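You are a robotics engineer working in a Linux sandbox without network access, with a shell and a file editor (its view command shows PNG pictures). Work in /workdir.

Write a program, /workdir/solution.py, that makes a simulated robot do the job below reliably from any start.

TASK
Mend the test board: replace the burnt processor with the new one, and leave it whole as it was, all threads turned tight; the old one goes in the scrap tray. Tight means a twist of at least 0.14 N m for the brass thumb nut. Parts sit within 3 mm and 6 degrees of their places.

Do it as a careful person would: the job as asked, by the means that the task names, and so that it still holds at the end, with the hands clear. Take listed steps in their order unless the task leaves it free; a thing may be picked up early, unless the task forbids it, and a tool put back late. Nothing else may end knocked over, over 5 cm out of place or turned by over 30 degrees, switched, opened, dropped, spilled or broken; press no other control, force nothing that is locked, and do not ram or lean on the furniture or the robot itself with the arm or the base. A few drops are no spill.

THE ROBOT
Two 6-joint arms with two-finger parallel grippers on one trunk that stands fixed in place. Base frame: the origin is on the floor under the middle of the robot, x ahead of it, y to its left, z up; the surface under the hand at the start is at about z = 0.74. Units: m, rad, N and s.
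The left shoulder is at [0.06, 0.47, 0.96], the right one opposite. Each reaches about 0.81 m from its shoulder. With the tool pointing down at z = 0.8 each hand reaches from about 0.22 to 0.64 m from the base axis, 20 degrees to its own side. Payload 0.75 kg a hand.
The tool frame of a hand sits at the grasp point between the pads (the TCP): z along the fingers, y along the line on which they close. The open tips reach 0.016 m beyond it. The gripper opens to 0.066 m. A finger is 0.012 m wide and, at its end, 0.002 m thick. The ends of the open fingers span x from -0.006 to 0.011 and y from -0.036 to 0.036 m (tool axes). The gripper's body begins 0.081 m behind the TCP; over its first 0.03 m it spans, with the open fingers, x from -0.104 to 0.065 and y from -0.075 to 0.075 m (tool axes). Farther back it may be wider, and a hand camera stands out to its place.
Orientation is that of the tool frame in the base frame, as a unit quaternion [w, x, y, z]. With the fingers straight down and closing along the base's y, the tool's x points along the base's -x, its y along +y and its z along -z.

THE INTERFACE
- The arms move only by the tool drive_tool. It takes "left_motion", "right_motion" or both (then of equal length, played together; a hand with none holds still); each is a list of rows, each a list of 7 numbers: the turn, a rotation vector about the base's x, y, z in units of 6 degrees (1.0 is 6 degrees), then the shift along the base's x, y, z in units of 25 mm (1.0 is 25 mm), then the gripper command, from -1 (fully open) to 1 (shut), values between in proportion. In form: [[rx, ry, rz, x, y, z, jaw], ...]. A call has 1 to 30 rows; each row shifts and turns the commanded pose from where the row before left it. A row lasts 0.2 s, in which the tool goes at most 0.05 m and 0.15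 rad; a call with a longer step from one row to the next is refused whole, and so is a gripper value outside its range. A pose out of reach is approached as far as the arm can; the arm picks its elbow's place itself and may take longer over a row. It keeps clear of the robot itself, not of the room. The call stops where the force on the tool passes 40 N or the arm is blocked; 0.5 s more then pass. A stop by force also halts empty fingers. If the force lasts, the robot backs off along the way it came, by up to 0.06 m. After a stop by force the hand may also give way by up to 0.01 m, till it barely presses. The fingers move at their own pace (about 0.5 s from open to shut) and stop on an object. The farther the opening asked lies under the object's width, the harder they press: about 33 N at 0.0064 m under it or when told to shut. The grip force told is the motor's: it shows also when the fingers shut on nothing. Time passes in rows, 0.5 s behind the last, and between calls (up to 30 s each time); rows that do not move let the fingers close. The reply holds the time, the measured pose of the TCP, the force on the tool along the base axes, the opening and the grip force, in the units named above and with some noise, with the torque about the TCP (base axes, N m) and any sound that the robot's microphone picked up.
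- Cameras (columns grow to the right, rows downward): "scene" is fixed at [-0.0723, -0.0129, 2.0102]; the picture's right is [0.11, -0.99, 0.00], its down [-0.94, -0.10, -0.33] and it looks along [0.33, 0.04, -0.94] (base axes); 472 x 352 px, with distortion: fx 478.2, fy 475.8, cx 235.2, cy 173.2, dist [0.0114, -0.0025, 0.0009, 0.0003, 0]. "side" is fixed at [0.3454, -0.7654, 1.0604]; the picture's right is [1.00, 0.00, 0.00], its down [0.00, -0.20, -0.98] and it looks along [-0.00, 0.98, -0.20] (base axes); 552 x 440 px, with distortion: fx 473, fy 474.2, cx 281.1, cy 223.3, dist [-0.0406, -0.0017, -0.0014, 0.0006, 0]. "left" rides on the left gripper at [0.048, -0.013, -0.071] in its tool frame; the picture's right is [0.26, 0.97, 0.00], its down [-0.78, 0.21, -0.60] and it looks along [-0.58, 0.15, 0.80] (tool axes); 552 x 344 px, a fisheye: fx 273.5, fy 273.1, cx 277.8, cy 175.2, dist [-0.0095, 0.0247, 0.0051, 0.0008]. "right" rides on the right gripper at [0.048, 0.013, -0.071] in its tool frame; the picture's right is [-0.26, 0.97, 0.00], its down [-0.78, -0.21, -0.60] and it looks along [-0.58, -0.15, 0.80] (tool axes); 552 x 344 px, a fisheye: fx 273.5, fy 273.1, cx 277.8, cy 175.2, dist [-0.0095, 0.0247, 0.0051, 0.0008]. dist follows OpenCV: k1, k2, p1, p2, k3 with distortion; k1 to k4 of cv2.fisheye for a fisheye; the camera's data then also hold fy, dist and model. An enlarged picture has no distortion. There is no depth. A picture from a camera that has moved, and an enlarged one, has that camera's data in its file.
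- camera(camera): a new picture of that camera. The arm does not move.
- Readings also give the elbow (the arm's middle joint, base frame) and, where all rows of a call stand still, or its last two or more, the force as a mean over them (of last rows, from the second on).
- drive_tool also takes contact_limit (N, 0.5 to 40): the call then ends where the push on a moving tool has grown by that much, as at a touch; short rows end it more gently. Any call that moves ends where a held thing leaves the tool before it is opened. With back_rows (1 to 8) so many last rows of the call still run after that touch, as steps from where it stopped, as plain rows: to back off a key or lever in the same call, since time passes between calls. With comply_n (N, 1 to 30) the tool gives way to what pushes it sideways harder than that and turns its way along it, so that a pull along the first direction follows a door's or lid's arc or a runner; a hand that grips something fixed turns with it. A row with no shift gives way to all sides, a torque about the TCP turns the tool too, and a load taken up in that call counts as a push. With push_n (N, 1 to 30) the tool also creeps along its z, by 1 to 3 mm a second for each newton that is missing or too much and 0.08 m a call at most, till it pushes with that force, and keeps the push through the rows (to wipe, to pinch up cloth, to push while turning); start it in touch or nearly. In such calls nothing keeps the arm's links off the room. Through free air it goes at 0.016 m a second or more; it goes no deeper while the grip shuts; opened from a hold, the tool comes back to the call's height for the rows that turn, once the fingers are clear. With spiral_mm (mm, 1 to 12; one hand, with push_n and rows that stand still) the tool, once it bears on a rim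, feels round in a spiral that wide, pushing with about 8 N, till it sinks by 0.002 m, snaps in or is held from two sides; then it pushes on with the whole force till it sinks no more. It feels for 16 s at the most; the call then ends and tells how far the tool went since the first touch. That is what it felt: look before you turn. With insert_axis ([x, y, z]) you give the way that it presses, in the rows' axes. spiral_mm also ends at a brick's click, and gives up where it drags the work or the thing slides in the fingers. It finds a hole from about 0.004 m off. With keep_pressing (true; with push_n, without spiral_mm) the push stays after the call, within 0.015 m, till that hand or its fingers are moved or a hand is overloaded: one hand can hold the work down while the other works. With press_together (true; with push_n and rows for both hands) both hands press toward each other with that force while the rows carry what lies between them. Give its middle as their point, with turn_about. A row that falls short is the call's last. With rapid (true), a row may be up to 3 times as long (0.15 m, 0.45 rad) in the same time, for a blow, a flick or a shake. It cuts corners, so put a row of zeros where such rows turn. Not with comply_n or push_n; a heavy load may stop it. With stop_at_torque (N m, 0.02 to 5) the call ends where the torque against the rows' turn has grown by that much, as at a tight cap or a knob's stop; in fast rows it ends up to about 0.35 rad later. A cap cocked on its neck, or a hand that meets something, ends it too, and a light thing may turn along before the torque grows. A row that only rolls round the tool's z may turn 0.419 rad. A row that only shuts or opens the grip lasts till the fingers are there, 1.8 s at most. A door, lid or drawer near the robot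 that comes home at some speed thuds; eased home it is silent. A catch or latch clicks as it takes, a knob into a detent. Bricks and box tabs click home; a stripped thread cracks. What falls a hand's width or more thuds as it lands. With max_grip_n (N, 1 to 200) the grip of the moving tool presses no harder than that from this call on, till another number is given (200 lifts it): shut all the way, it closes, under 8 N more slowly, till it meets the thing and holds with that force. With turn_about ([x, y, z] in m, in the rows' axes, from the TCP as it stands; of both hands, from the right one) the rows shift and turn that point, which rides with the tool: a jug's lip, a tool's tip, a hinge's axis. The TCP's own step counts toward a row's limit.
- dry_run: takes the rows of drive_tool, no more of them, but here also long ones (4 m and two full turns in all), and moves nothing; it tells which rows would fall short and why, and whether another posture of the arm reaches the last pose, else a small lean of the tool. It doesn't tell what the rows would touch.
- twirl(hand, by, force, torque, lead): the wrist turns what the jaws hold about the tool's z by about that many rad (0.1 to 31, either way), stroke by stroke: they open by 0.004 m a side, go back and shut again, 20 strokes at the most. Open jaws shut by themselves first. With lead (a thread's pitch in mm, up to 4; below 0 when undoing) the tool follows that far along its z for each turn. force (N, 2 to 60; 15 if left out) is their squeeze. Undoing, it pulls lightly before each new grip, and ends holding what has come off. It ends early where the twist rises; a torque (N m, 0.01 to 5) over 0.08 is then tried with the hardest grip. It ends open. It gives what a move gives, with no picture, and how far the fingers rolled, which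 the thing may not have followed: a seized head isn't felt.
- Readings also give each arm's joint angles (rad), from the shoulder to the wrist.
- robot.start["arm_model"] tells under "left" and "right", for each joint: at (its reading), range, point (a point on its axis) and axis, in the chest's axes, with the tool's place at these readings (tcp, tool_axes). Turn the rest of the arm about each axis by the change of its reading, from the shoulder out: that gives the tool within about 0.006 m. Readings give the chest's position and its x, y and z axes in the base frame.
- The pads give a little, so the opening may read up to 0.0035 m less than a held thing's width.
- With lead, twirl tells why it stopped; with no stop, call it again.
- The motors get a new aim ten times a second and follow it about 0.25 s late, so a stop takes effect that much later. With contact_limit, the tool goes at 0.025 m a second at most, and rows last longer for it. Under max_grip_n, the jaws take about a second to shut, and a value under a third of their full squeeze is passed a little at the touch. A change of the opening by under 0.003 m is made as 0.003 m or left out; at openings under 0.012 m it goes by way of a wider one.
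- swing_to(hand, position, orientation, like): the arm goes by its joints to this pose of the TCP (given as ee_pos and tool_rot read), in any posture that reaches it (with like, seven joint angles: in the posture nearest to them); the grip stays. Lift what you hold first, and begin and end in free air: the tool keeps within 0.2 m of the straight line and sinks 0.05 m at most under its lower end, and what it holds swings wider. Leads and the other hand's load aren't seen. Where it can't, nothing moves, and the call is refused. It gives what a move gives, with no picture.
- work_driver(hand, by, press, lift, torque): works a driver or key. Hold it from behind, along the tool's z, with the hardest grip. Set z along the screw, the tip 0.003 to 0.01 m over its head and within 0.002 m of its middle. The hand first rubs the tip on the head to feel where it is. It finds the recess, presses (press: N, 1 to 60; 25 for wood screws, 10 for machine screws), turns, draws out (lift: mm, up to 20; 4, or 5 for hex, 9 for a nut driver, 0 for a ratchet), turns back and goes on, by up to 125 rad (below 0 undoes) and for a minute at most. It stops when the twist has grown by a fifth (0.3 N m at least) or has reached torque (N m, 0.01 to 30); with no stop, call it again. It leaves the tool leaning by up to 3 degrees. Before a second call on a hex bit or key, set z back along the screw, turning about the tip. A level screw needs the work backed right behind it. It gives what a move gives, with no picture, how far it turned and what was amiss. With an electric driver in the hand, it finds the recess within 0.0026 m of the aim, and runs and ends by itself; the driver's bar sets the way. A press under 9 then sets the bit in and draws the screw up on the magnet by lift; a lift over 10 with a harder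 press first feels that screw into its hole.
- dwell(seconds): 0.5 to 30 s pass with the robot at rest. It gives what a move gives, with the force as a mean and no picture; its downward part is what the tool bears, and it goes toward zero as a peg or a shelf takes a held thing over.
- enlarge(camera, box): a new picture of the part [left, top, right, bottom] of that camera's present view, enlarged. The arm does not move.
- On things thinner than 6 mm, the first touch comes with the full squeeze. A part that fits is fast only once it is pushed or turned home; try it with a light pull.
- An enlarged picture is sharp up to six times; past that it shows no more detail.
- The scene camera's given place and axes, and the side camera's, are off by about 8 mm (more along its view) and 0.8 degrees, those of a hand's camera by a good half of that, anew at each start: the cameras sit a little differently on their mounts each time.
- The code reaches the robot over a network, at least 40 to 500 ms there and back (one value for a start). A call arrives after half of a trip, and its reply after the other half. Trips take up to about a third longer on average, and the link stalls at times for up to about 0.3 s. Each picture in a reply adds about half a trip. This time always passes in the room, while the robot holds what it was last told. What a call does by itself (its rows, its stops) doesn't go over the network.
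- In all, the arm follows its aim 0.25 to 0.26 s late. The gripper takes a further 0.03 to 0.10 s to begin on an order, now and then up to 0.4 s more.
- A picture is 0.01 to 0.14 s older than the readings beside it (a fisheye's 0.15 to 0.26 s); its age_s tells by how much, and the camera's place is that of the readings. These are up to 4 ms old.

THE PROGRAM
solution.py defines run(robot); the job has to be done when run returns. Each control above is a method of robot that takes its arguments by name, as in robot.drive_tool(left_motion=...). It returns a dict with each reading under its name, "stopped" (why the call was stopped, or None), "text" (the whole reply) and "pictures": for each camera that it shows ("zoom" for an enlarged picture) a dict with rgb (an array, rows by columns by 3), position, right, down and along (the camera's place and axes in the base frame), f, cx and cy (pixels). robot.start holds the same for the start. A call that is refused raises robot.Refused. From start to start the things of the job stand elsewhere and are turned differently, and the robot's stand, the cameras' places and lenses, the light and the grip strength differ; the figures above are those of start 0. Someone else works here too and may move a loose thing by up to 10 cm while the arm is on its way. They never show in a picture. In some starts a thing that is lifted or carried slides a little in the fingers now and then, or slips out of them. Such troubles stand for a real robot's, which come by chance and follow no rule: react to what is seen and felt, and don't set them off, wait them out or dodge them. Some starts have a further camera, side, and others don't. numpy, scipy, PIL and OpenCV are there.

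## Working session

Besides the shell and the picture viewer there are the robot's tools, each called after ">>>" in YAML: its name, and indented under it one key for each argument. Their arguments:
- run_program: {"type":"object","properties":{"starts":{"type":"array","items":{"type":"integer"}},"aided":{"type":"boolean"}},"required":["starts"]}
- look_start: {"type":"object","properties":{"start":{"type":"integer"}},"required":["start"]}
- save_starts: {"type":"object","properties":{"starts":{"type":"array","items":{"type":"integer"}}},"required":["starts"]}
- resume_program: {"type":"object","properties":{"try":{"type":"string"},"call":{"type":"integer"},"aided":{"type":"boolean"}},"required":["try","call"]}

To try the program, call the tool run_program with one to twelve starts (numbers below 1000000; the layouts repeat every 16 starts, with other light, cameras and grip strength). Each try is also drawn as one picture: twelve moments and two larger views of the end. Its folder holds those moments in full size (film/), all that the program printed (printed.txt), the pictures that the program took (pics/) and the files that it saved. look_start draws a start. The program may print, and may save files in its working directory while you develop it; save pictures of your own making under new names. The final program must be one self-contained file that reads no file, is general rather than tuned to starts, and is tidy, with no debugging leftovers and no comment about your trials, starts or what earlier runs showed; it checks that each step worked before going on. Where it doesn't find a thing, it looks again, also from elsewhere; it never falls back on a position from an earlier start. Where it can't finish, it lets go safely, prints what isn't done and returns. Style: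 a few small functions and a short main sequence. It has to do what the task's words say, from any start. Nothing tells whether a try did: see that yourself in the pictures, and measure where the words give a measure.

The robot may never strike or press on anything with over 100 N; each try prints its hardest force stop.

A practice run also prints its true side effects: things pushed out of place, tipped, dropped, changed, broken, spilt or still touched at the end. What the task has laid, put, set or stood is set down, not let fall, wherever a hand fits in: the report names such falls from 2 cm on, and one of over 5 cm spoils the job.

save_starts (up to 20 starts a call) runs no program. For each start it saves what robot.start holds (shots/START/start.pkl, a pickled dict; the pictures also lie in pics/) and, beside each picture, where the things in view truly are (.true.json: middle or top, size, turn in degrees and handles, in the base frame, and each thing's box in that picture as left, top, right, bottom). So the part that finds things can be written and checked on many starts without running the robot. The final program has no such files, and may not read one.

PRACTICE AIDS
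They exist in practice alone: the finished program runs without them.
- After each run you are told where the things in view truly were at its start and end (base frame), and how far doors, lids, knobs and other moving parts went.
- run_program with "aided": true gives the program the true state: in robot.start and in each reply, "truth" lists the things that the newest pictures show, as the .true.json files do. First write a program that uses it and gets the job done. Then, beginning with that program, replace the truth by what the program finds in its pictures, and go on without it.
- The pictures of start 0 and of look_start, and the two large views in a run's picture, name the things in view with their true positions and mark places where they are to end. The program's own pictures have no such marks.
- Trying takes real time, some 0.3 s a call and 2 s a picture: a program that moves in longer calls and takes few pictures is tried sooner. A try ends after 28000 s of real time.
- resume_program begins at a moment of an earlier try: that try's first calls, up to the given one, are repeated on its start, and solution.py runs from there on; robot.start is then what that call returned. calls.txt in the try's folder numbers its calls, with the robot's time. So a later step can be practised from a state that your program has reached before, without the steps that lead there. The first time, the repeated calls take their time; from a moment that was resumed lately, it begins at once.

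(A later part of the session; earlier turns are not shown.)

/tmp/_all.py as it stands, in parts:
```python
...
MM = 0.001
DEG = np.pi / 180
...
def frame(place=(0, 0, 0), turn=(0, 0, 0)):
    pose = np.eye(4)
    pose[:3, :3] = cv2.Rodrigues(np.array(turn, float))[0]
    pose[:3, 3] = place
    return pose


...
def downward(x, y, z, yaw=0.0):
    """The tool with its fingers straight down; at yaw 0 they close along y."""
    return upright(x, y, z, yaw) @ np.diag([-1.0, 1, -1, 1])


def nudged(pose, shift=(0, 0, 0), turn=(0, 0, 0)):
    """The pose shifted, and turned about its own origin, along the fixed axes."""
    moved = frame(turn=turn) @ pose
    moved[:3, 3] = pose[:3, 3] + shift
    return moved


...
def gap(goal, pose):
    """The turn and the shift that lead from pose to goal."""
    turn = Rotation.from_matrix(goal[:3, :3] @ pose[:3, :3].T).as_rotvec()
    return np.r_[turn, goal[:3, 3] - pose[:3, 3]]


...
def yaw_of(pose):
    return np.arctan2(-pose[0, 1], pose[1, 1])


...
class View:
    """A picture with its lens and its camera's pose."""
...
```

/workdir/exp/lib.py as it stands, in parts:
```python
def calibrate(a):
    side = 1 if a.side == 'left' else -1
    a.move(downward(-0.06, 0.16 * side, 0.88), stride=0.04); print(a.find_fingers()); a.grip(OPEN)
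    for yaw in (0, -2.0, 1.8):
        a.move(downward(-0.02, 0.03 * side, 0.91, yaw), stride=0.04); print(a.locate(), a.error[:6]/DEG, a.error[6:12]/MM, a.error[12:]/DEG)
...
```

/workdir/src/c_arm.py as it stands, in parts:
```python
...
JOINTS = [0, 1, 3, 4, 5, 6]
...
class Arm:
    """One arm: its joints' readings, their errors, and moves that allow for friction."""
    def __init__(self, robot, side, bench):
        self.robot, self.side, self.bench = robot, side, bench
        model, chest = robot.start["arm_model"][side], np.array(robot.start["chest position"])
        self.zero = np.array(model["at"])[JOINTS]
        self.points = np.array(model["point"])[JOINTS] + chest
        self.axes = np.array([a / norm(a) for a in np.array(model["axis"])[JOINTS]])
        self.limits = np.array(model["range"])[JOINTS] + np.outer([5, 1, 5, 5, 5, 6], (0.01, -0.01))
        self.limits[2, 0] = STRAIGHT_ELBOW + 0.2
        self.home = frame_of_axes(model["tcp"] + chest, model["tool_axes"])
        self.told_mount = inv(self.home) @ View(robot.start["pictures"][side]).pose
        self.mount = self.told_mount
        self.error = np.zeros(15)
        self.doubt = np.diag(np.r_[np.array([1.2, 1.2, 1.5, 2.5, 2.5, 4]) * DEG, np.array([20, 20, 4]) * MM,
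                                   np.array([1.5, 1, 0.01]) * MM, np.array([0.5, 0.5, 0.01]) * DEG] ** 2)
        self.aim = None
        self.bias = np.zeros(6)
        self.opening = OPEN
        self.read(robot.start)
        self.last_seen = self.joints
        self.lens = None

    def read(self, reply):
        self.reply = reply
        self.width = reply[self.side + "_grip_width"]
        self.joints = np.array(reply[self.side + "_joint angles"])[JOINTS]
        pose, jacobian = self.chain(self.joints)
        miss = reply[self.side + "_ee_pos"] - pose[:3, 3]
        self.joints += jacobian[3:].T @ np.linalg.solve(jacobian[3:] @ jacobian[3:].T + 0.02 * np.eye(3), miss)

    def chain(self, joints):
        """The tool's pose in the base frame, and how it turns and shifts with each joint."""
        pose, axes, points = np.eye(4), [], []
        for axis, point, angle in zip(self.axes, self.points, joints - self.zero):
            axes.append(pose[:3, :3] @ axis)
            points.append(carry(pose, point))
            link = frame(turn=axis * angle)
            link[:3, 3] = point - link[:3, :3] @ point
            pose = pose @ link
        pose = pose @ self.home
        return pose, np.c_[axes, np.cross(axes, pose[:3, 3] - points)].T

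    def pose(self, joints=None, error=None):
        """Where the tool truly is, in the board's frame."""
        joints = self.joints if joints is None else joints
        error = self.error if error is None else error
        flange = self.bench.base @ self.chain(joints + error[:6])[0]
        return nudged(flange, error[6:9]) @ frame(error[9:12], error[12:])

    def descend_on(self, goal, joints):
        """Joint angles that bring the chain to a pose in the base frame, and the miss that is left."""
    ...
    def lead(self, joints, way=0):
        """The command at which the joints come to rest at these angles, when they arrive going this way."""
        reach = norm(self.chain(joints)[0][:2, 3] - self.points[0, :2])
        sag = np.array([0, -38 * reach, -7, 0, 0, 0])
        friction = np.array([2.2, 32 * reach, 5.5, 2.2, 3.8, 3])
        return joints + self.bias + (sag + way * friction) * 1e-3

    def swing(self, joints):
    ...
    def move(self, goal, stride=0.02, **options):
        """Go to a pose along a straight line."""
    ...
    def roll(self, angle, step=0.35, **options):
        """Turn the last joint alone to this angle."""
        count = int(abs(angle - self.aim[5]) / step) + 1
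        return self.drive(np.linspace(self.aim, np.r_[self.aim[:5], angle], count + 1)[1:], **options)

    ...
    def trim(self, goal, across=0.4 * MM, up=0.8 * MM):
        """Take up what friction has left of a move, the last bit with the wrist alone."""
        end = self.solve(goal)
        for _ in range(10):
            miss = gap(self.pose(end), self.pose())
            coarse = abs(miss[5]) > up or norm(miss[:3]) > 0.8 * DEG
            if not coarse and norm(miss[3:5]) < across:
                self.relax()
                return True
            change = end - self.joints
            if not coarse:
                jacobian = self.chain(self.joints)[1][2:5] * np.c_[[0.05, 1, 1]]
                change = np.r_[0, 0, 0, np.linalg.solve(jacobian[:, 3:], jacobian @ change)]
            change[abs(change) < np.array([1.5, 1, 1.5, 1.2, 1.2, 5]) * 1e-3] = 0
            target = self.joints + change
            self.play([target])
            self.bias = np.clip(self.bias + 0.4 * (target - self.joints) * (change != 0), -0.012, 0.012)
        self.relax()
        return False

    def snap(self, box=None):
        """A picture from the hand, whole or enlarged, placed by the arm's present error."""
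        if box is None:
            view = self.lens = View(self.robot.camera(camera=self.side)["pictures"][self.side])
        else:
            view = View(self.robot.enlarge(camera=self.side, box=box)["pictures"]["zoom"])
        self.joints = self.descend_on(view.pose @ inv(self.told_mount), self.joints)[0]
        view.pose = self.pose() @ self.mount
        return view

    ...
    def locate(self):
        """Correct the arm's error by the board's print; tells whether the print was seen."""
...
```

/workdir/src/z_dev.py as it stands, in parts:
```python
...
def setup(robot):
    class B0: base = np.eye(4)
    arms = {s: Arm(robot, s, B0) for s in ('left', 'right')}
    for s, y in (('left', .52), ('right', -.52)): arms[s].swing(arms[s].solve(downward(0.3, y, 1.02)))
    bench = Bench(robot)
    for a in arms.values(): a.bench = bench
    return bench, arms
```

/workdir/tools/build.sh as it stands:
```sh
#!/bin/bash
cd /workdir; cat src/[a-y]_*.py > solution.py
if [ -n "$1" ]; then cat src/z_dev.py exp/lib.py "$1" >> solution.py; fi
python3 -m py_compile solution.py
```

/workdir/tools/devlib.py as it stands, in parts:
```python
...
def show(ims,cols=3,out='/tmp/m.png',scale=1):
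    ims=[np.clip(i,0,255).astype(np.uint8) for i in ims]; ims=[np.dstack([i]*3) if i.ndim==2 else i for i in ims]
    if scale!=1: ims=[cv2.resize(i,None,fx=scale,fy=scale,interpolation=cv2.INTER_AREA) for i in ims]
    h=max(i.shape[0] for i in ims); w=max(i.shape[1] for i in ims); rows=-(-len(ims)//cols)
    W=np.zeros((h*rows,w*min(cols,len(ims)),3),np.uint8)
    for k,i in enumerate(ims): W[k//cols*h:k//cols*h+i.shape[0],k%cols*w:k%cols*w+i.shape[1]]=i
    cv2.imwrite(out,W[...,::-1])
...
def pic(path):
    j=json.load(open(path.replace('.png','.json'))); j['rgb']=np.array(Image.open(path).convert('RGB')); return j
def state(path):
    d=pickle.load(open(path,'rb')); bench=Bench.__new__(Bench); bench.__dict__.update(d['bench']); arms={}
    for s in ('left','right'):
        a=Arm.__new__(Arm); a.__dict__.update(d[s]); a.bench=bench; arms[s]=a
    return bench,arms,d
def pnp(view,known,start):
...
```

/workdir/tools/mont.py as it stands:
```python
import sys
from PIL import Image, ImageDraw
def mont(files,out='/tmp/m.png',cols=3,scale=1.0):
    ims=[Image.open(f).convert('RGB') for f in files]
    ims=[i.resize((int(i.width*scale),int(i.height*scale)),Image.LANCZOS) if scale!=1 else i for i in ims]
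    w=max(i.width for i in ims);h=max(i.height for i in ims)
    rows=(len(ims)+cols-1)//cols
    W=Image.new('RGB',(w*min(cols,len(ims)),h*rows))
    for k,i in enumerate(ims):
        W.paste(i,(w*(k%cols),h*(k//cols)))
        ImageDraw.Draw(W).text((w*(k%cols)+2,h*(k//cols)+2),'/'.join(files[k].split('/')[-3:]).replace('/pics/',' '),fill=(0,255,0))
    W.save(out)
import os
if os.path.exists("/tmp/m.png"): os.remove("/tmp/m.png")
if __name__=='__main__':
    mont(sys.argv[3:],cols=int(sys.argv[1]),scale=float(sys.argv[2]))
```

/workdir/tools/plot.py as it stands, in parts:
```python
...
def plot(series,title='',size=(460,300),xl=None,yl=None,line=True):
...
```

```bash
cd /workdir && head -c 2600 runs/016_start0/printed.txt; ls runs/016_start0/pics/*.png | tail -32 | xargs -n1 basename | tr '\n' ' '
```

```text
0.60375
True [ 0.01  0.08 -0.16  0.03 -2.01  3.22] [-9.82 -4.87 -0.77  0.06 -0.01  0.  ] [ 0.04 -0.09 -0.  ]
True [-0.    0.09 -0.18 -0.01 -2.31  3.4 ] [-11.64  -3.97  -0.92  -0.52  -0.26   0.  ] [-0.16  0.07 -0.  ]
True [ 0.29  0.02 -0.09 -0.14 -2.34  3.79] [-9.13 -3.01 -0.69 -0.26 -0.41 -0.  ] [ 0.04 -0.07 -0.  ]
  24 t43 seen: at [-1.21 57.63 97.43] lean [ 0.21 -0.  ] yaw 157.4 F [-3.8, 2.8, 1.6] w 36.1 g 0.0 off [-1.21 -2.37 -2.57]
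  30 t48 seen: at [ 1.47 57.05 78.88] lean [ 0.25 -0.06] yaw 157.3 F [0.9, -1.4, 3.5] w 36.1 g 0.0 off [ 1.47 -2.95 -1.12]
  36 t53 seen: at [ 0.94 57.26 64.75] lean [ 0.42 -0.34] yaw 157.6 F [1.7, -1.5, 4.0] w 36.1 g 0.0 off [ 0.94 -2.74  0.75]
  47 t72 back: at [ 1.56 57.77 66.08] lean [ 0.25 -0.14] yaw 157.8 F [2.3, -0.5, -0.9] w 36.1 g 0.1 off [ 1.56 -2.23  1.18]
  58 t90 back: at [ 0.89 59.01 66.18] lean [ 0.16 -0.1 ] yaw 157.9 F [-1.0, 1.3, -0.3] w 36.1 g 0.1 off [ 0.89 -0.99  0.38]
  68 t108 back: at [-0.56 57.47 67.11] lean [-0.07 -0.41] yaw 158.2 F [3.7, -3.4, -0.9] w 36.1 g 0.1 off [-0.56 -2.53  0.41]
  78 t126 back: at [ 0.42 58.86 67.96] lean [ 0.2  -0.18] yaw 158.1 F [0.3, -0.6, 0.1] w 36.1 g 0.1 off [ 0.42 -1.14  0.36]
  88 t144 back: at [-0.07 58.44 69.18] lean [-0.03 -0.32] yaw 158.6 F [2.6, -2.7, -0.1] w 36.1 g 0.0 off [-0.07 -1.56  0.68]
  99 t163 back: at [ 0.71 58.14 70.23] lean [ 0.09 -0.49] yaw 158.6 F [-0.4, 0.0, -0.5] w 36.1 g 0.0 off [ 0.71 -1.86  0.83]
strokes 7
 105 t175 off: at [ 1.05 60.81 75.77] lean [-0.29 -0.18] yaw 130.5 F [3.9, -2.6, -6.5] w 20.1 g 33.2 off [1.05 0.81 6.37]
0.025900000000000034 [([0.412, 0.172, 0.805], 58.0, 1), ([0.412, 0.052, 0.788], -90.0, 0)]
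True
True
 120 t195 pressed: at [ 61.44 139.56  27.92] lean [ 0.19 -0.17] yaw 0.0 F [-4.7, 3.4, 14.5] w 20.1 g 33.0 off [ 1.44 -0.44  2.02]
[([0.475, 0.252, 0.75], -73.0, 0), ([0.412, 0.052, 0.788], -90.0, 0)]
 129 t208 seen: at [  0.81 -61.9   96.22] lean [-0.14 -0.09] yaw 148.2 F [-10.1, 13.1, -0.5] w 36.1 g 0.2 off [ 0.81 -1.9  -3.78]
 137 t215 seen: at [  0.37 -62.29  81.25] lean [ 0.08 -0.29] yaw 148.1 F [1.0, -2.0, 2.9] w 36.1 g 0.0 off [ 0.37 -2.29  1.25]
 147 t224 seen: at [  0.89 -62.24  62.99] lean [ 0.05 -0.19] yaw 148.1 F [1.6, -1.2, 3.5] w 36.1 g 0.0 off [ 0.89 -2.24 -1.01]
 165 t249 back: at [  0.86 -61.2   64.81] lean [-0.15 -0.2 ] yaw 148.7 F [1.2, -1.1, -1.2] w 35.3 g 0.0 off [ 0.86 -1.2  -0.09]
 179 t271 back: at [ -0.   -60.82  68.19] lean [-0.13  0.05] yaw 148.3 F [3.2, -3.3, 0.5] w 36.5 g 0.0 off [-0.   -0.82  2.39]
 195 t294 back: at [  2.3  -63.23  64.55] lean [ 0.67 -0.57] yaw 148.5 F [1.9, -2.7, -1.7] w 36154_left.png 162_left.png 173_left.png 193_left.png 209_left.png 226_left.png 241_left.png 253_left.png 266_left.png 278_left.png 280_left.png 281_zoom.png 287_zoom.png 289_left.png 293_left.png 294_zoom.png 300_left.png 301_zoom.png 315_left.png 328_left.png 330_left.png 331_zoom.png 334_left.png 337_left.png 338_zoom.png 348_zoom.png 350_left.png 353_left.png 354_zoom.png 357_left.png 358_zoom.png 359_zoom.png 
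```

```bash
cd /workdir && python3 tools/mont.py 4 0.62 runs/016_start0/pics/{354,358,359,338,348,331,281,287}_zoom.png; cat > /tmp/t1.py <<'EOF'
exec(open('/workdir/tools/devlib.py').read())
import sys
bench,arms,d=state('/workdir/runs/016_start0/s4.pkl'); a=arms['left']; print(a.bias*1000)
L=pickle.load(open('/workdir/runs/016_start0/log.pkl','rb'))
for n,name,kw,r in L[:62]:
    if name=='swing_to' and kw['hand']=='left': q=kw['orientation']; cmd=frame(kw['position'],Rotation.from_quat([*q[1:],q[0]]).as_rotvec()); a.read(r); last=a.joints
    if name=='drive_tool' and 'left_motion' in kw:
        for row in np.array(kw['left_motion']): cmd=nudged(cmd,row[3:6]*.025,row[:3]*6*DEG)
        a.read(r); qc=a.descend_on(cmd,a.joints)[0]
        print(n,len(kw['left_motion']),'q5 %.1f'%a.joints[5],'moved',((a.joints-last)*1000).round(0),'qc-q',((qc-a.joints)*1000).round(0)); last=a.joints
EOF
python3 /tmp/t1.py
```

```text
[-1.3  -8.25 10.92  3.09 -4.66 10.27]
9 9 q5 0.6 moved [ 815.  510.  -55.    2. -454.  813.] qc-q [  2.   5. -21.   3.  -1.   4.]
10 1 q5 0.6 moved [  0.   8. -10.   0.   2.   2.] qc-q [  2.  -4. -11.   3.  -3.   2.]
12 1 q5 0.6 moved [-0. -0. -0.  2. -0. -4.] qc-q [  2.  -4. -11.   1.  -3.   6.]
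14 1 q5 0.6 moved [ 1.  0. -1. -4. -1.  5.] qc-q [  1.  -4. -10.   5.  -3.   1.]
15 6 q5 0.8 moved [ 180.  290. -554.   -0.  269.  178.] qc-q [ -0.   1. -24.   5.   9.   1.]
17 21 q5 -1.3 moved [  -22.    18.   -32.    -5.    52. -2075.] qc-q [-4. -8. -9.  1.  0. -6.]
19 30 q5 1.7 moved [   0.   -1.   -9.    2.    5. 2993.] qc-q [ -3. -31.  -9.   3.   3.   6.]
20 8 q5 2.5 moved [ -2.  11.  -2.   4.   1. 796.] qc-q [ -2. -11.  -9.  -0.   3.   8.]
22 30 q5 -0.4 moved [  -43.    37.    78.     3.  -117. -2949.] qc-q [ -1. -10.   2.   1.  -2.  -2.]
23 25 q5 -2.9 moved [  -33.    38.    47.     2.   -88. -2461.] qc-q [ -3. -10.   2.  -1.  -2.   2.]
25 1 q5 -2.9 moved [-3.  1. -8.  4.  7.  0.] qc-q [ -4. -34. -11.   1.   5.   2.]
26 1 q5 -2.9 moved [-1. -0. -2. -6.  7. -2.] qc-q [  0. -18.  -4.  -2.   0.   2.]
27 1 q5 -2.9 moved [ 0. -0. -0.  4. -1. -3.] qc-q [ -1. -18.  -6.   1.  -0.   3.]
28 1 q5 -2.9 moved [ 0.  0. -2.  0.  0. -4.] qc-q [ -1. -19.  -4.  -1.  -1.   4.]
29 2 q5 -2.9 moved [  0.  37.  15.   0. -56.   4.] qc-q [-4. -8.  6.  3. -4.  8.]
31 1 q5 -2.9 moved [-1. -0.  4.  3. -2. -4.] qc-q [ -4. -39.   3.   1.   2.   7.]
32 1 q5 -2.9 moved [ 0. -2.  1.  1. -0.  5.] qc-q [ -1. -38.   4.  -2.  -1.   7.]
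33 1 q5 -2.9 moved [ 0. -0. -0. -6.  5.  2.] qc-q [ -1. -21.  -3.  -2.   2.   9.]
34 1 q5 -2.9 moved [-0.  0. -1. -0.  0. -0.] qc-q [ -1. -22.  -3.  -0.  -2.   4.]
35 1 q5 -2.9 moved [  0.  25.  11.   4. -45.   0.] qc-q [-4. -6.  4.  2. -3.  9.]
37 1 q5 -2.9 moved [-0.  1.  2. -5.  3.  2.] qc-q [  2. -21.  -6.  -6.   8.  15.]
38 1 q5 -2.9 moved [-1. -0. -0.  6.  6. -0.] qc-q [ -0. -21.  -3.  -0.  -0.   7.]
39 1 q5 -2.9 moved [ 0.  0. -0.  0. -4.  0.] qc-q [ -1. -22.  -3.   2.  -4.   7.]
40 1 q5 -2.9 moved [ 0. -0.  0.  0. -2. -0.] qc-q [ -1. -21.  -4.  -1.   1.   7.]
41 1 q5 -2.9 moved [-1.  0. -1. -2.  2.  2.] qc-q [  0. -22.  -3.   1.  -2.   5.]
42 29 q5 2.9 moved [   1.   -2.    1.    2.   -1. 5785.] qc-q [ -1. -20.  -4.  -1.  -1.  17.]
43 1 q5 2.9 moved [-0.  1. -1.  1.  2.  2.] qc-q [ -1. -46. -10.  -2.  13.   5.]
44 1 q5 2.9 moved [-0. -0. -0. -0. -0.  2.] qc-q [ -1. -20.  -2.  -2.  -3.  13.]
45 1 q5 2.9 moved [-0.  0. -0. -0. -0.  7.] qc-q [ -1. -20.  -2.  -2.  -3.   6.]
46 17 q5 -2.9 moved [   -0.    -0.    -4.    -1.     2. -5798.] qc-q [ -0. -20.   2.  -1.  -5.   4.]
48 1 q5 -2.9 moved [ 0.  0. -0. -7.  1.  3.] qc-q [  1. -20.  -6.  -3.  13.   6.]
49 1 q5 -2.9 moved [ 0. -0.  1.  3.  1. -1.] qc-q [ -1. -21.   8.   4.  -7.   8.]
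50 1 q5 -2.9 moved [-0. -0.  2. -0. -0.  0.] qc-q [ -1. -22.   8.   5.  -9.   7.]
51 1 q5 -2.9 moved [ 0.  0. -0. -0. -0.  0.] qc-q [ -1. -22.   0.   1.  -2.   7.]
52 1 q5 -2.9 moved [-1.  0. -0. -0. -0.  0.] qc-q [ -0. -22.   1.   1.  -1.   7.]
53 29 q5 2.9 moved [   1.   -3.    3.    3.   -3. 5791.] qc-q [ -2. -19.  -3.  -1.   2.  11.]
54 1 q5 2.9 moved [-0.  1. -1.  2.  2.  3.] qc-q [ -1. -47.  -6.  -1.  12.   4.]
55 1 q5 2.9 moved [ 0. -1.  1. -2. -2.  0.] qc-q [ -2. -19.  -3.  -1.   2.   8.]
56 1 q5 2.9 moved [-0. -0.  0. -0.  0. -0.] qc-q [ -2. -19.  -3.  -1.   2.   8.]
57 17 q5 -2.9 moved [   -0.    -0.    -0.    -0.     0. -5796.] qc-q [ -1. -19.  -3.  -1.   2.   4.]
59 1 q5 -2.9 moved [ 0. -0.  0.  0.  0. -4.] qc-q [  1. -20.  -3.   1.   8.   9.]
60 1 q5 -2.9 moved [ 0. -0.  0.  5.  2.  2.] qc-q [ -1. -22.   0.   3.  -2.   5.]
61 1 q5 -2.9 moved [-0.  0. -0. -0.  1.  0.] qc-q [ -1. -22.   1.   1.  -0.   7.]
62 1 q5 -2.9 moved [-2.  0.  0. -2.  0. -2.] qc-q [  1. -22.   0.   3.  -0.   9.]
```

View /tmp/m.png

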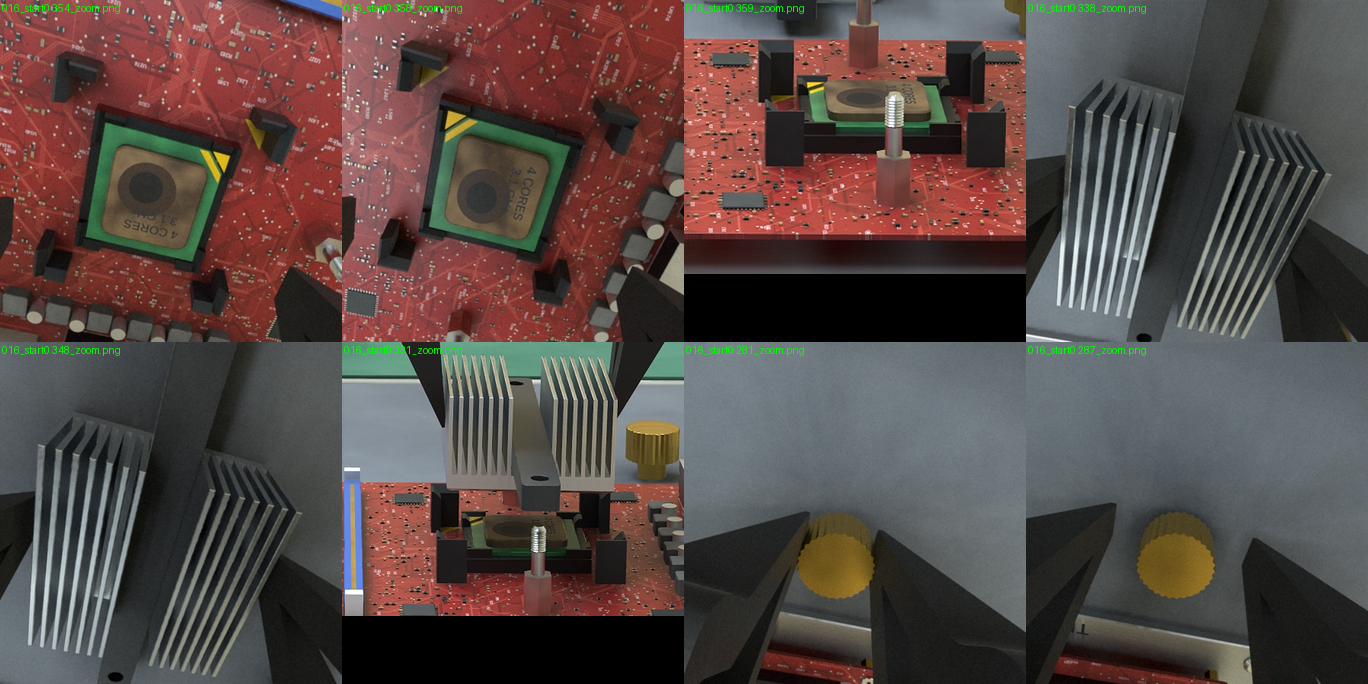

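```bash
cd /workdir
cat > /tmp/t4.py <<'EOF'
exec(open('/workdir/tools/devlib.py').read())
bench,arms,d=state('/workdir/runs/016_start0/s4.pkl'); a=arms['left']
L=pickle.load(open('/workdir/runs/016_start0/log.pkl','rb'))
F=sorted(glob.glob('/workdir/runs/016_start0/pics/*_left.png'))[1:]
cams=[i for i,l in enumerate(L) if l[1]=='camera' and l[2]['camera']=='left']
print(a.error)
for i,f in list(zip(cams,F))[:14]:
    a.read(L[i-1][3]); q0=a.joints
    v=View(pic(f)); q=a.descend_on(v.pose@inv(a.told_mount),a.joints)[0]; P=a.pose(q)
    r=pnp(v,bench.known,P@a.mount); g=gap(r[0]@inv(a.mount),P)
    print(L[i][0],'yaw %4.0f'%(yaw_of(P)/DEG),'snap-read',((q-q0)*1000).round(1),(a.pose(q)-a.pose(q0))[:3,3]/MM,'pnp-FK',(g[:3]*1000).round(1),g[3:]/MM)
st=pickle.load(open('/workdir/shots/0/start.pkl','rb')); np.set_printoptions(precision=5); print(st['arm_model']['left']); print(a.told_mount)
EOF
python3 /tmp/t4.py
```

```text
[-0.   -0.01  0.01 -0.01 -0.05  0.06 -0.01 -0.01 -0.   -0.   -0.    0.    0.    0.   -0.  ]
16 yaw    3 snap-read [-0.6  0.3 -0.9  0.3 -0.2  2.3] [ 0.36 -0.04  0.11] pnp-FK [ 2.3  6.7 -3.7] [0.5  0.22 0.24]
18 yaw -114 snap-read [ 0.6  4.2 -6.7 -2.4  3.   1.6] [ 0.95 -0.69 -0.08] pnp-FK [-5.6 -2.1  0.2] [ 0.12  0.28 -0.28]
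21 yaw  103 snap-read [ 1.6  0.2  0.7  0.7 -2.3  1.8] [-0.44 -0.84 -0.27] pnp-FK [15.9 -0.6 -2.3] [ 0.49 -2.72 -0.15]
24 yaw  157 snap-read [ 2.2  2.8 -3.9  0.2 -1.8  1.9] [ 0.36 -1.71 -0.31] pnp-FK [ 2.8 -1.8 -0.3] [0.3  0.2  0.85]
30 yaw  157 snap-read [ 2.1  2.6 -2.5 -0.5 -2.9  2.5] [ 0.28 -1.41 -0.57] pnp-FK [ 3.   1.  -0.8] [0.49 0.38 0.66]
36 yaw  158 snap-read [ 2.6  1.9 -1.3  0.1 -3.8  3.2] [-0.09 -1.56 -0.59] pnp-FK [ 1.7  0.2 -0.6] [0.73 0.55 0.75]
47 yaw  158 snap-read [ 2.7  2.4 -3.1 -2.4 -2.6  2.3] [ 0.43 -1.51 -0.34] pnp-FK [1.7 2.7 2.1] [0.36 0.22 0.39]
58 yaw  157 snap-read [ 2.7  1.8 -3.1 -0.1 -0.7 -1.7] [-0.01 -1.59 -0.08] pnp-FK [ 4.3 -0.2  7.9] [0.76 0.75 0.11]
68 yaw  158 snap-read [ 2.3  1.2 -2.5 -0.2 -2.4  0.5] [ 0.29 -1.57  0.08] pnp-FK [5.7 6.4 1.4] [0.78 0.1  0.68]
78 yaw  158 snap-read [ 2.3  0.8 -1.6  0.2 -2.9  1.4] [ 0.1  -1.51  0.02] pnp-FK [3.7 2.2 1.8] [0.8  0.31 0.37]
88 yaw  159 snap-read [ 2.8  2.2 -3.3 -0.9 -2.   3.8] [ 0.23 -1.69 -0.19] pnp-FK [2.1 2.1 0.4] [0.7  0.67 0.29]
99 yaw  158 snap-read [ 2.3  3.1 -4.4  0.5 -1.4  0.3] [ 0.38 -1.82 -0.33] pnp-FK [ 5.5 -0.1  2.4] [0.66 0.74 0.41]
109 yaw   -0 snap-read [-0.2  0.6 -2.4 -0.7  1.8 -1.5] [ 0.45 -0.01  0.33] pnp-FK [-0.7  0.2  1.1] [ 0.52  0.08 -0.16]
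111 yaw    0 snap-read [-1.  -0.1  1.1  0.5 -0.2 -0.6] [-0.14  0.5  -0.19] pnp-FK [ 1.9  2.9 -1.3] [ 1.88 -0.15  0.37]
{'at': [0.6929, 0.08046, 0.00017, 1.70938, -0.00017, 1.36502, 0.68993], 'range': [[-3.05433, 3.05433], [-1.81514, 1.22173], [0.0, 0.0], [0.03491, 3.10669], [-3.05433, 3.05433], [-1.8326, 2.19911], [-3.05433, 3.05433]], 'point': [[0.06, 0.47, -0.0481], [0.06, 0.47, 0.0], [0.06, 0.47, 0.0], [0.1242, 0.4167, 0.2942], [0.2744, 0.292, 0.2508], [0.3495, 0.2296, 0.229], [0.3485, 0.2305, 0.1243]], 'axis': [[0.0, 0.0, -1.0], [0.6387, 0.7694, 0.0], [0.0, 0.0, 0.0], [0.6387, 0.7694, 0.0], [-0.751, 0.6235, 0.2173], [0.6388, 0.7694, 0.0003], [0.0101, -0.0087, 0.9999]], 'slides': [False, False, False, False, False, False, False], 'tcp': [0.3476, 0.2314, 0.0293], 'tool_axes': [[-1.0, 0.0022, 0.0093], [0.0023, 1.0, 0.0087], [-0.0093, 0.0087, -0.9999]]}
[[ 0.25557 -0.77497 -0.57801  0.04783]
 [ 0.96679  0.20538  0.1521  -0.01359]
 [ 0.00084 -0.59769  0.80173 -0.07088]
 [ 0.       0.       0.       1.     ]]
```

```bash
cd /workdir && python3 - <<'EOF'
s=open('/workdir/src/c_arm.py').read()
a=s.index("        self.joints = np.array(reply[self.side + \"_joint angles\"])"); b=s.index("    def chain(self")
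s=s[:a]+'''        turn = Rotation.from_quat(np.roll(reply[self.side + "_tool_rot"], -1)).as_rotvec()
        self.joints = self.descend_on(frame(reply[self.side + "_ee_pos"], turn),
                                      np.array(reply[self.side + "_joint angles"])[JOINTS])[0]

'''+s[b:]
s=s.replace("""        self.joints = self.descend_on(view.pose @ inv(self.told_mount), self.joints)[0]
""","")
s=s.replace("self.bias = np.zeros(6)","self.bias = np.zeros((2, 6))")
s=s.replace("""        sag = np.array([0, -38 * reach, -7, 0, 0, 0])
        friction = np.array([2.2, 32 * reach, 5.5, 2.2, 3.8, 3])
        return joints + self.bias + (sag + way * friction) * 1e-3
""","""        back, forth = self.bias + 1e-3 * np.array([[-2.2, -72 * reach, -13, -2.2, -3.8, -3],
                                                   [2.2, -8 * reach, 0, 2.2, 3.8, 3]])
        return joints + (back + forth) / 2 + way * (forth - back) / 2
""")
s=s.replace("""            self.bias = np.clip(self.bias + 0.4 * (target - self.joints) * (change != 0), -0.012, 0.012)
""","""            self.bias += 0.5 * np.clip(target - self.joints, -0.006, 0.006) * [change < 0, change > 0]
            self.bias = np.clip(self.bias, -0.01, 0.01)
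""")
open('/workdir/src/c_arm.py','w').write(s)
EOF
cat > exp/e8.py <<'EOF'
def experiment(robot):
    bench, arms = setup(robot); a = arms['left']; calibrate(a)
    rng = np.random.default_rng(0); out = []
    for k in range(8):
        x, y, yaw = rng.uniform(-.02, 0), rng.choice([-0.03, 0, 0.06]), rng.uniform(-2.4, 1.8)
        a.move(downward(x, y, 0.87, yaw), stride=0.04); a.locate()
        for z in (0.845, 0.83):
            g = downward(x, y, z, yaw); a.move(g, stride=0.005); m = gap(a.pose(), g)[3:]; a.locate(); s = gap(a.pose(), g)[3:]
            n = robot.n; ok = a.trim(g); n = robot.n - n; t = gap(a.pose(), g)[3:]; a.locate(); e = gap(a.pose(), g)
            out.append(np.r_[m / MM, (s - m) / MM, n, ok, t / MM, e[3:] / MM, e[:2] / DEG])
    out = np.array(out); print('rms', np.sqrt((out ** 2).mean(0))); print('max', abs(out).max(0)); print(out[:, 6], a.bias * 1000); pickle.dump(out, open('o.pkl', 'wb'))
EOF
tools/build.sh exp/e8.py
```

```text
(no output)
```

>>> run_program:
  starts: [0,2]
  aided: true

```text
start 0: the program ran to its end; ended at 256 s after 255 calls; force stops 0; side effects: none; picture: runs/017_start0/film.png
truly, at the start (base frame, m): new processor middle [0.267, 0.008, 0.755], turned -86.0 degrees; finned aluminium block middle [0.412, 0.112, 0.78], turned -90.0 degrees; black clamp bar middle [0.412, 0.112, 0.773], turned -90.0 degrees; brass thumb nut middle [0.412, 0.172, 0.788], turned -90.0 degrees; brass thumb nut middle [0.412, 0.052, 0.788], turned -90.0 degrees; rig scrap top [0.437, -0.088, 0.744], turned -90.0 degrees; pink chip rest middle [0.262, 0.317, 0.746], turned -90.0 degrees; pink chip rest middle [0.267, 0.008, 0.746], turned -86.0 degrees; scrap tray middle [0.437, -0.088, 0.751],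 turned -90.0 degrees; swab tube middle [0.315, 0.507, 0.781], turned -90.0 degrees; black blower middle [0.267, -0.265, 0.745], turned -98.0 degrees; disk caddy middle [0.387, -0.263, 0.745], turned -87.0 degrees; test board leaflet middle [0.689, 0.059, 0.873], turned -72.0 degrees; green swab lid middle [0.315, 0.563, 0.748], turned -90.0 degrees; yellow dusting brush middle [0.315, 0.62, 0.785], turned -90.0 degrees
truly, at the end (base frame, m): new processor middle [0.267, 0.008, 0.755], turned -86.0 degrees; finned aluminium block middle [0.412, 0.112, 0.78], turned -90.0 degrees; black clamp bar middle [0.412, 0.112, 0.773], turned -90.0 degrees; brass thumb nut middle [0.412, 0.172, 0.788], turned -90.0 degrees; brass thumb nut middle [0.412, 0.052, 0.788], turned -90.0 degrees; rig scrap top [0.437, -0.088, 0.744], turned -90.0 degrees; pink chip rest middle [0.262, 0.317, 0.746], turned -90.0 degrees; pink chip rest middle [0.267, 0.008, 0.746], turned -86.0 degrees; scrap tray middle [0.437, -0.088, 0.751], turned -90.0 degrees; blue main board middle [0.327, -0.41, 0.748], turned -88.0 degrees; test board leaflet middle [0.689, 0.059, 0.873], turned -72.0 degrees; swab tube middle [0.315, 0.507, 0.781], turned -90.0 degrees; pink cooler rest middle [0.497, -0.36, 0.748], turned -90.0 degrees; black blower middle [0.267, -0.265, 0.745], turned -98.0 degrees; disk caddy middle [0.387, -0.263, 0.745], turned -87.0 degrees; copper heat pipe middle [0.497, -0.358, 0.753], turned -90.0 degrees
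0.60375
True [-0.03  0.07 -0.16  0.22 -1.75  3.25] [-7.6  -5.68 -0.65  0.05 -0.01  0.  ] [ 0.04 -0.07 -0.  ]
True [-0.01  0.09 -0.17  0.17 -2.1   3.2 ] [-9.18 -4.7  -0.77 -0.38 -0.11  0.  ] [-0.17  0.13 -0.  ]
True [ 0.19  0.08 -0.16  0.09 -2.    3.46] [-7.49 -4.16 -0.7  -0.11 -0.05  0.  ] [-0.07 -0.   -0.  ]
rms [ 4.14  4.13  4.27  0.18  0.23  0.17 10.68  0.25  3.19  3.15  3.63  3.13  3.13  3.62  0.57  0.51]
max [ 6.1   6.22  6.02  0.33  0.5   0.35 11.    1.    5.16  5.36  6.38  4.85  5.5   6.44  0.9   0.81]
[11. 11. 11. 11. 11. 11.  3. 11. 11. 11. 11. 11. 11. 11. 11. 11.] [[ -3.53   9.96 -10.     0.01   8.27  -5.82]
 [ -1.89  10.     0.     3.45   5.29  -2.66]]

start 2: the program ran to its end; ended at 236 s after 199 calls; force stops 0; side effects: none; picture: runs/017_start2/film.png
truly, at the start (base frame, m): new processor middle [0.342, 0.041, 0.755], turned -93.0 degrees; finned aluminium block middle [0.462, 0.212, 0.78], turned -90.0 degrees; black clamp bar middle [0.462, 0.212, 0.773], turned -90.0 degrees; brass thumb nut middle [0.462, 0.272, 0.788], turned -90.0 degrees; brass thumb nut middle [0.462, 0.152, 0.788], turned -90.0 degrees; rig scrap top [0.487, 0.012, 0.744], turned -90.0 degrees; pink chip rest middle [0.342, 0.041, 0.746], turned -93.0 degrees; black blower middle [0.317, -0.165, 0.745], turned -98.0 degrees; disk caddy middle [0.437, -0.163, 0.745], turned -87.0 degrees; scrap tray middle [0.487, 0.012, 0.751], turned -90.0 degrees; pink chip rest middle [0.312, 0.417, 0.746], turned -90.0 degrees; swab tube middle [0.365, 0.607, 0.781], turned -90.0 degrees; copper heat pipe middle [0.547, -0.258, 0.753], turned -90.0 degrees; blue main board middle [0.377, -0.31, 0.748], turned -88.0 degrees; pink cooler rest middle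 [0.547, -0.26, 0.748], turned -90.0 degrees; test board leaflet middle [0.691, 0.194, 0.873], turned -91.0 degrees
truly, at the end (base frame, m): new processor middle [0.342, 0.041, 0.755], turned -93.0 degrees; finned aluminium block middle [0.462, 0.212, 0.78], turned -90.0 degrees; black clamp bar middle [0.462, 0.212, 0.773], turned -90.0 degrees; brass thumb nut middle [0.462, 0.272, 0.788], turned -90.0 degrees; brass thumb nut middle [0.462, 0.152, 0.788], turned -90.0 degrees; rig scrap top [0.487, 0.012, 0.744], turned -90.0 degrees; pink chip rest middle [0.312, 0.417, 0.746], turned -90.0 degrees; test board leaflet middle [0.691, 0.194, 0.873], turned -91.0 degrees; pink chip rest middle [0.342, 0.041, 0.746], turned -93.0 degrees; scrap tray middle [0.487, 0.012, 0.751], turned -90.0 degrees; swab tube middle [0.365, 0.607, 0.781], turned -90.0 degrees; blue main board middle [0.377, -0.31, 0.748], turned -88.0 degrees; green swab lid middle [0.365, 0.663, 0.748], turned -90.0 degrees; disk caddy middle [0.437, -0.163, 0.745], turned -87.0 degrees; black blower middle [0.317, -0.165, 0.745], turned -98.0 degrees; pink cooler rest middle [0.547, -0.26, 0.748], turned -90.0 degrees
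0.6025
True [ 0.17 -0.11 -0.18 -0.16 -1.25  0.25] [-7.34 -3.33 -0.33  0.04 -0.01  0.  ] [ 0.01 -0.06 -0.  ]
True [ 0.14 -0.   -0.22 -0.11 -1.55  0.31] [-8.85 -2.32 -0.33 -0.13 -0.2   0.  ] [-0.14  0.08 -0.  ]
True [ 0.13 -0.03 -0.24 -0.22 -1.5   0.31] [-9.28 -2.91 -0.38 -0.01  0.05  0.  ] [-0.05  0.02 -0.  ]
rms [0.68 0.72 1.07 0.2  0.24 0.39 7.92 0.79 0.5  0.55 0.97 0.51 0.54 1.05 0.14 0.21]
max [ 1.46  1.4   2.    0.38  0.64  0.81 11.    1.    1.1   1.64  3.21  1.11  1.59  3.16  0.34  0.39]
[11.  7. 11. 11.  4.  1. 11.  7.  4.  2.  7.  9. 11. 11.  2.  3.] [[-6.07 -7.52  6.63  0.53 -3.79 -4.57]
 [ 0.07 -7.25  8.21  4.54 -4.48  5.2 ]]
```

```bash
cd /workdir && cat > /tmp/t1.py <<'EOF'
exec(open('/workdir/tools/devlib.py').read()); exec(open('/workdir/tools/plot.py').read())
import sys
ims=[]
for run,sn in (('017_start0',0),('017_start2',2),('016_start0',0)):
    st=pickle.load(open(f'/workdir/shots/{sn}/start.pkl','rb'))
    class R: start=st
    class B0: base=np.eye(4)
    a=Arm(R,'left',B0); O=[]
    L=pickle.load(open(f'/workdir/runs/{run}/log.pkl','rb'))
    for n,name,kw,r in L:
        if name=='swing_to' and kw['hand']=='left': q=kw['orientation']; cmd=frame(kw['position'],Rotation.from_quat([*q[1:],q[0]]).as_rotvec()); a.read(r); last=a.joints
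        if name=='drive_tool' and 'left_motion' in kw:
            for row in np.array(kw['left_motion']): cmd=nudged(cmd,row[3:6]*.025,row[:3]*6*DEG)
            a.read(r); g=gap(cmd,a.chain(a.joints)[0]); O.append([n,*(g*1000),len(kw['left_motion']),a.joints[5]])
            if run=='017_start0' and n<50 and len(kw['left_motion'])>1: print(n,len(kw['left_motion']),a.joints[5].round(2),(g*1000).round(1),np.array(kw['left_motion'])[3 if len(kw['left_motion'])>3 else 0].round(3), r['text'].split('\n')[-1][:80])
    O=np.array(O); ims+=[plot([(O[:,0],O[:,k]) for k in (4,5,6)]+[(O[:,0],O[:,8])],run+' cmd-meas xyz mm, q5',(680,260)),plot([(O[:,0],O[:,k]) for k in (1,2,3)],'rot mrad',(680,260))]
show(ims,2)
EOF
python3 /tmp/t1.py
```

```text
9 9 0.61 [-10.8 -17.    2.    5.5  -5.1   3.9] [-0.01  0.   -0.    0.21 -1.13 -0.62 -1.  ] chest axes: [[1.0, 0.0, 0.0], [0.0, 1.0, 0.0], [0.0, 0.0, 1.0]]
15 6 0.8 [-12.7  -5.6  -0.6   3.4  -4.2   6.6] [-0.    0.01 -0.01  0.25 -0.86  0.2  -1.  ] chest axes: [[1.0, 0.0, 0.0], [0.0, 1.0, 0.0], [0.0, 0.0, 1.0]]
17 21 -1.28 [-14.2 -10.8  -0.3   3.6  -1.5   6. ] [ 0.03 -0.01 -0.94  0.02  0.03  0.   -1.  ] chest axes: [[1.0, 0.0, 0.0], [0.0, 1.0, 0.0], [0.0, 0.0, 1.0]]
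19 30 1.71 [-12.2 -12.7   8.6   3.6  -2.3   6.4] [ 0.   -0.01  0.95 -0.    0.    0.   -1.  ] chest axes: [[1.0, 0.0, 0.0], [0.0, 1.0, 0.0], [0.0, 0.0, 1.0]]
20 8 2.51 [-13.3 -13.7   9.7   4.   -2.9   6.7] [ 0.01 -0.02  0.95  0.   -0.    0.   -1.  ] chest axes: [[1.0, 0.0, 0.0], [0.0, 1.0, 0.0], [0.0, 0.0, 1.0]]
22 30 -0.41 [-19.2 -16.5  -9.2   4.5  -6.7   6.1] [-0.01  0.02 -0.94  0.01 -0.03 -0.04 -1.  ] chest axes: [[1.0, 0.0, 0.0], [0.0, 1.0, 0.0], [0.0, 0.0, 1.0]]
23 11 -1.48 [-16.4 -13.5 -11.2   4.5  -5.8   5.6] [-0.01  0.01 -0.94  0.01 -0.03 -0.04 -1.  ] chest axes: [[1.0, 0.0, 0.0], [0.0, 1.0, 0.0], [0.0, 0.0, 1.0]]
25 6 -1.49 [-9.3 -1.5 -3.5  3.9 -2.5  1.2] [-0.    0.01 -0.01  0.02 -0.01 -0.17 -1.  ] chest axes: [[1.0, 0.0, 0.0], [0.0, 1.0, 0.0], [0.0, 0.0, 1.0]]
39 3 -1.5 [-11.8  -6.4  -4.4   4.3  -2.6   2. ] [ 0.15  0.18 -0.04 -0.14  0.09 -0.65 -1.  ] chest axes: [[1.0, 0.0, 0.0], [0.0, 1.0, 0.0], [0.0, 0.0, 1.0]]
```

View /tmp/m.png

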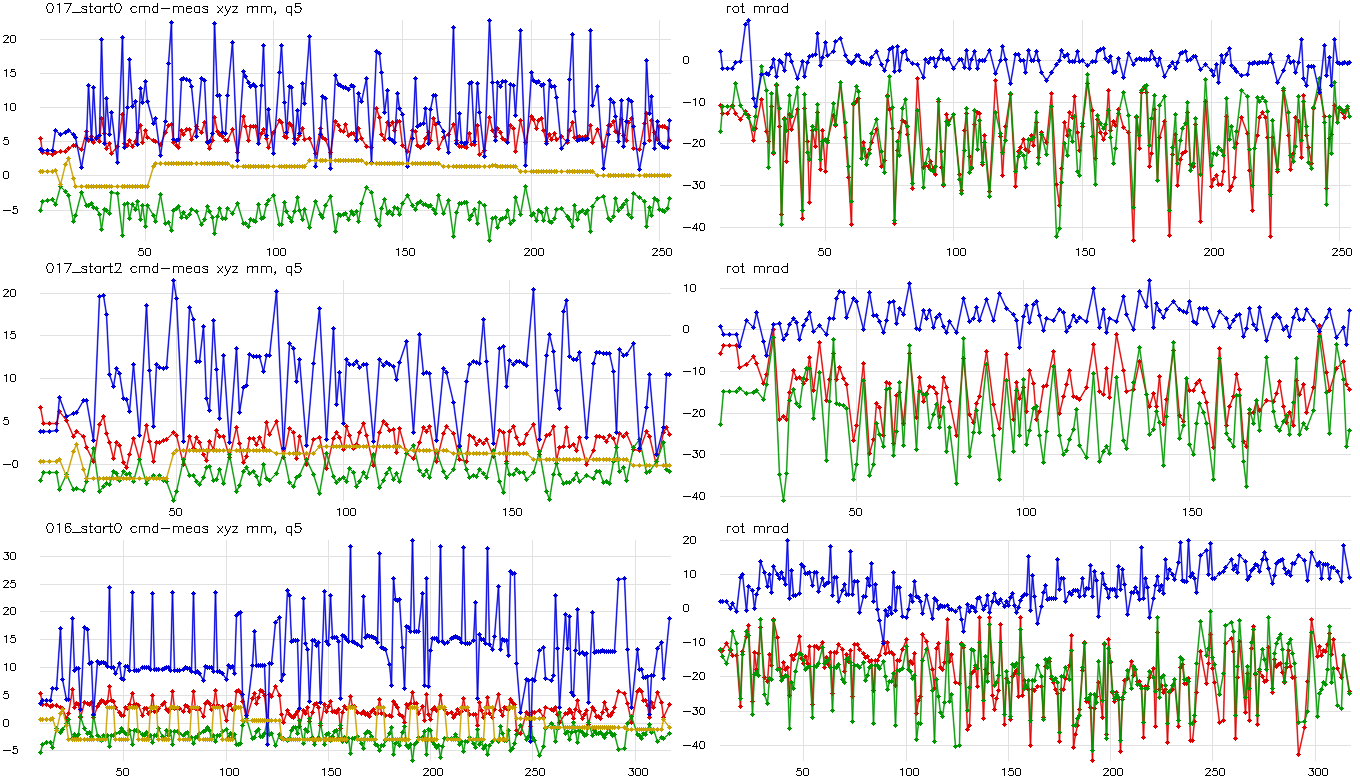

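```bash
cd /workdir && cat > /tmp/t1.py <<'EOF'
exec(open('/workdir/tools/devlib.py').read()); exec(open('/workdir/tools/plot.py').read())
import sys
ims=[]
for run,sn in (('017_start0',0),('017_start2',2),('016_start0',0)):
    st=pickle.load(open(f'/workdir/shots/{sn}/start.pkl','rb'))
    class R: start=st
    class B0: base=np.eye(4)
    a=Arm(R,'left',B0); O=[]
    L=pickle.load(open(f'/workdir/runs/{run}/log.pkl','rb'))
    for n,name,kw,r in L:
        if name=='swing_to' and kw['hand']=='left': q=kw['orientation']; cmd=frame(kw['position'],Rotation.from_quat([*q[1:],q[0]]).as_rotvec()); a.read(r); last=a.joints
        if name=='drive_tool' and 'left_motion' in kw:
            for row in np.array(kw['left_motion']): cmd=nudged(cmd,row[3:6]*.025,row[:3]*6*DEG)
            a.read(r); qc=a.descend_on(cmd,a.joints)[0]; O.append([n,*((qc-a.joints)*1000),*((a.joints-last)*1000)]); last=a.joints
            if run=='017_start0' and 100<n<125: print(n,len(kw['left_motion']),np.array(O[-1][1:7]).round(0),np.array(O[-1][7:]).round(0), r['left_force'])
    O=np.array(O)
    for j in (1,2,4):
        ims.append(plot([(O[m,0],O[m,1+j]) for m in (O[:,7+j]>2.5,O[:,7+j]<-2.5,abs(O[:,7+j])<2.5)],f'{run} j{j} red+ green- blue still',(460,260),line=False))
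show(ims,3)
EOF
python3 /tmp/t1.py
```

```text
102 1 [ -1. -13. -32.  -1.   5.  -0.] [  0.   2. -11.   0.  -8.  -0.] [-2.7, 3.3, -2.7]
103 1 [ -1. -23. -28.  -1.   6.  -0.] [-0. -5. -4.  0. -1. -0.] [7.1, -7.7, -5.0]
104 1 [ -1. -12. -18.  -4.   3.  -1.] [ 0.  0.  7. -2. -4.  1.] [6.4, -6.8, -0.9]
105 1 [ -1.   4. -32.   1.  10.   1.] [-0.  2. -3.  4. -1. -2.] [-9.0, 8.9, -0.2]
106 1 [ -1. -11. -29.  -3.   4.  -2.] [ 0. -0. -3. -3.  9.  1.] [0.5, -0.7, -1.9]
107 1 [ -1. -10. -29.   0.   3.  -1.] [ 0. -1.  1. -1. -2.  0.] [-4.0, 4.1, -1.1]
108 1 [ -1.   5. -27.   3.   3.  -0.] [ 0.  1. -2.  1. -0.  0.] [-2.7, 3.0, 2.4]
109 1 [ -1. -10. -16.  -7.   3.   0.] [-0. -0.  5.  1. -6. -1.] [4.9, -5.2, 0.1]
110 1 [ -1.   3. -30.  -1.   7.  -0.] [-0.  2. -2. -0.  5. -0.] [-8.9, 9.0, 1.6]
111 1 [ -1. -12. -27.   0.   4.  -1.] [ 0.  1. -2. -2.  0.  1.] [2.0, -2.5, -1.6]
112 1 [ -0. -10. -21.  -1.   5.   0.] [-1. -1. 10. -0.  0. -1.] [4.1, -4.0, -1.0]
114 9 [  3. -24. -31.  -1.   9.   6.] [  8. -70. -28.   6.  90. 867.] [1.6, -1.0, -5.7]
116 5 [  3.   6. -16.  -6.  -2.   2.] [  0.  33.  39.  -3. -56.   2.] [1.2, -1.0, 3.9]
118 1 [ -2.   4. -30.   0.   1.  -2.] [ 1.  2. -9. -2. -3.  2.] [-6.4, 5.9, 1.1]
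119 1 [ -1. -12. -21.   4.  -2.   1.] [-0.  1. -9.  0.  2. -2.] [-4.5, 3.8, -2.0]
120 1 [ -0. -10. -24.  -3.   9.   1.] [-1. -1. 13.  2. -6. -1.] [7.5, -7.7, -1.1]
122 3 [ -1.   5. -14.  -0.  -2.  -6.] [  0.  19.  19.  -0. -33.   0.] [1.1, -1.2, 2.8]
124 1 [ -1. -12. -33.   2.   5.  -0.] [-0.  1. -3.  3. -8.  0.] [-2.1, 2.3, -2.3]
```

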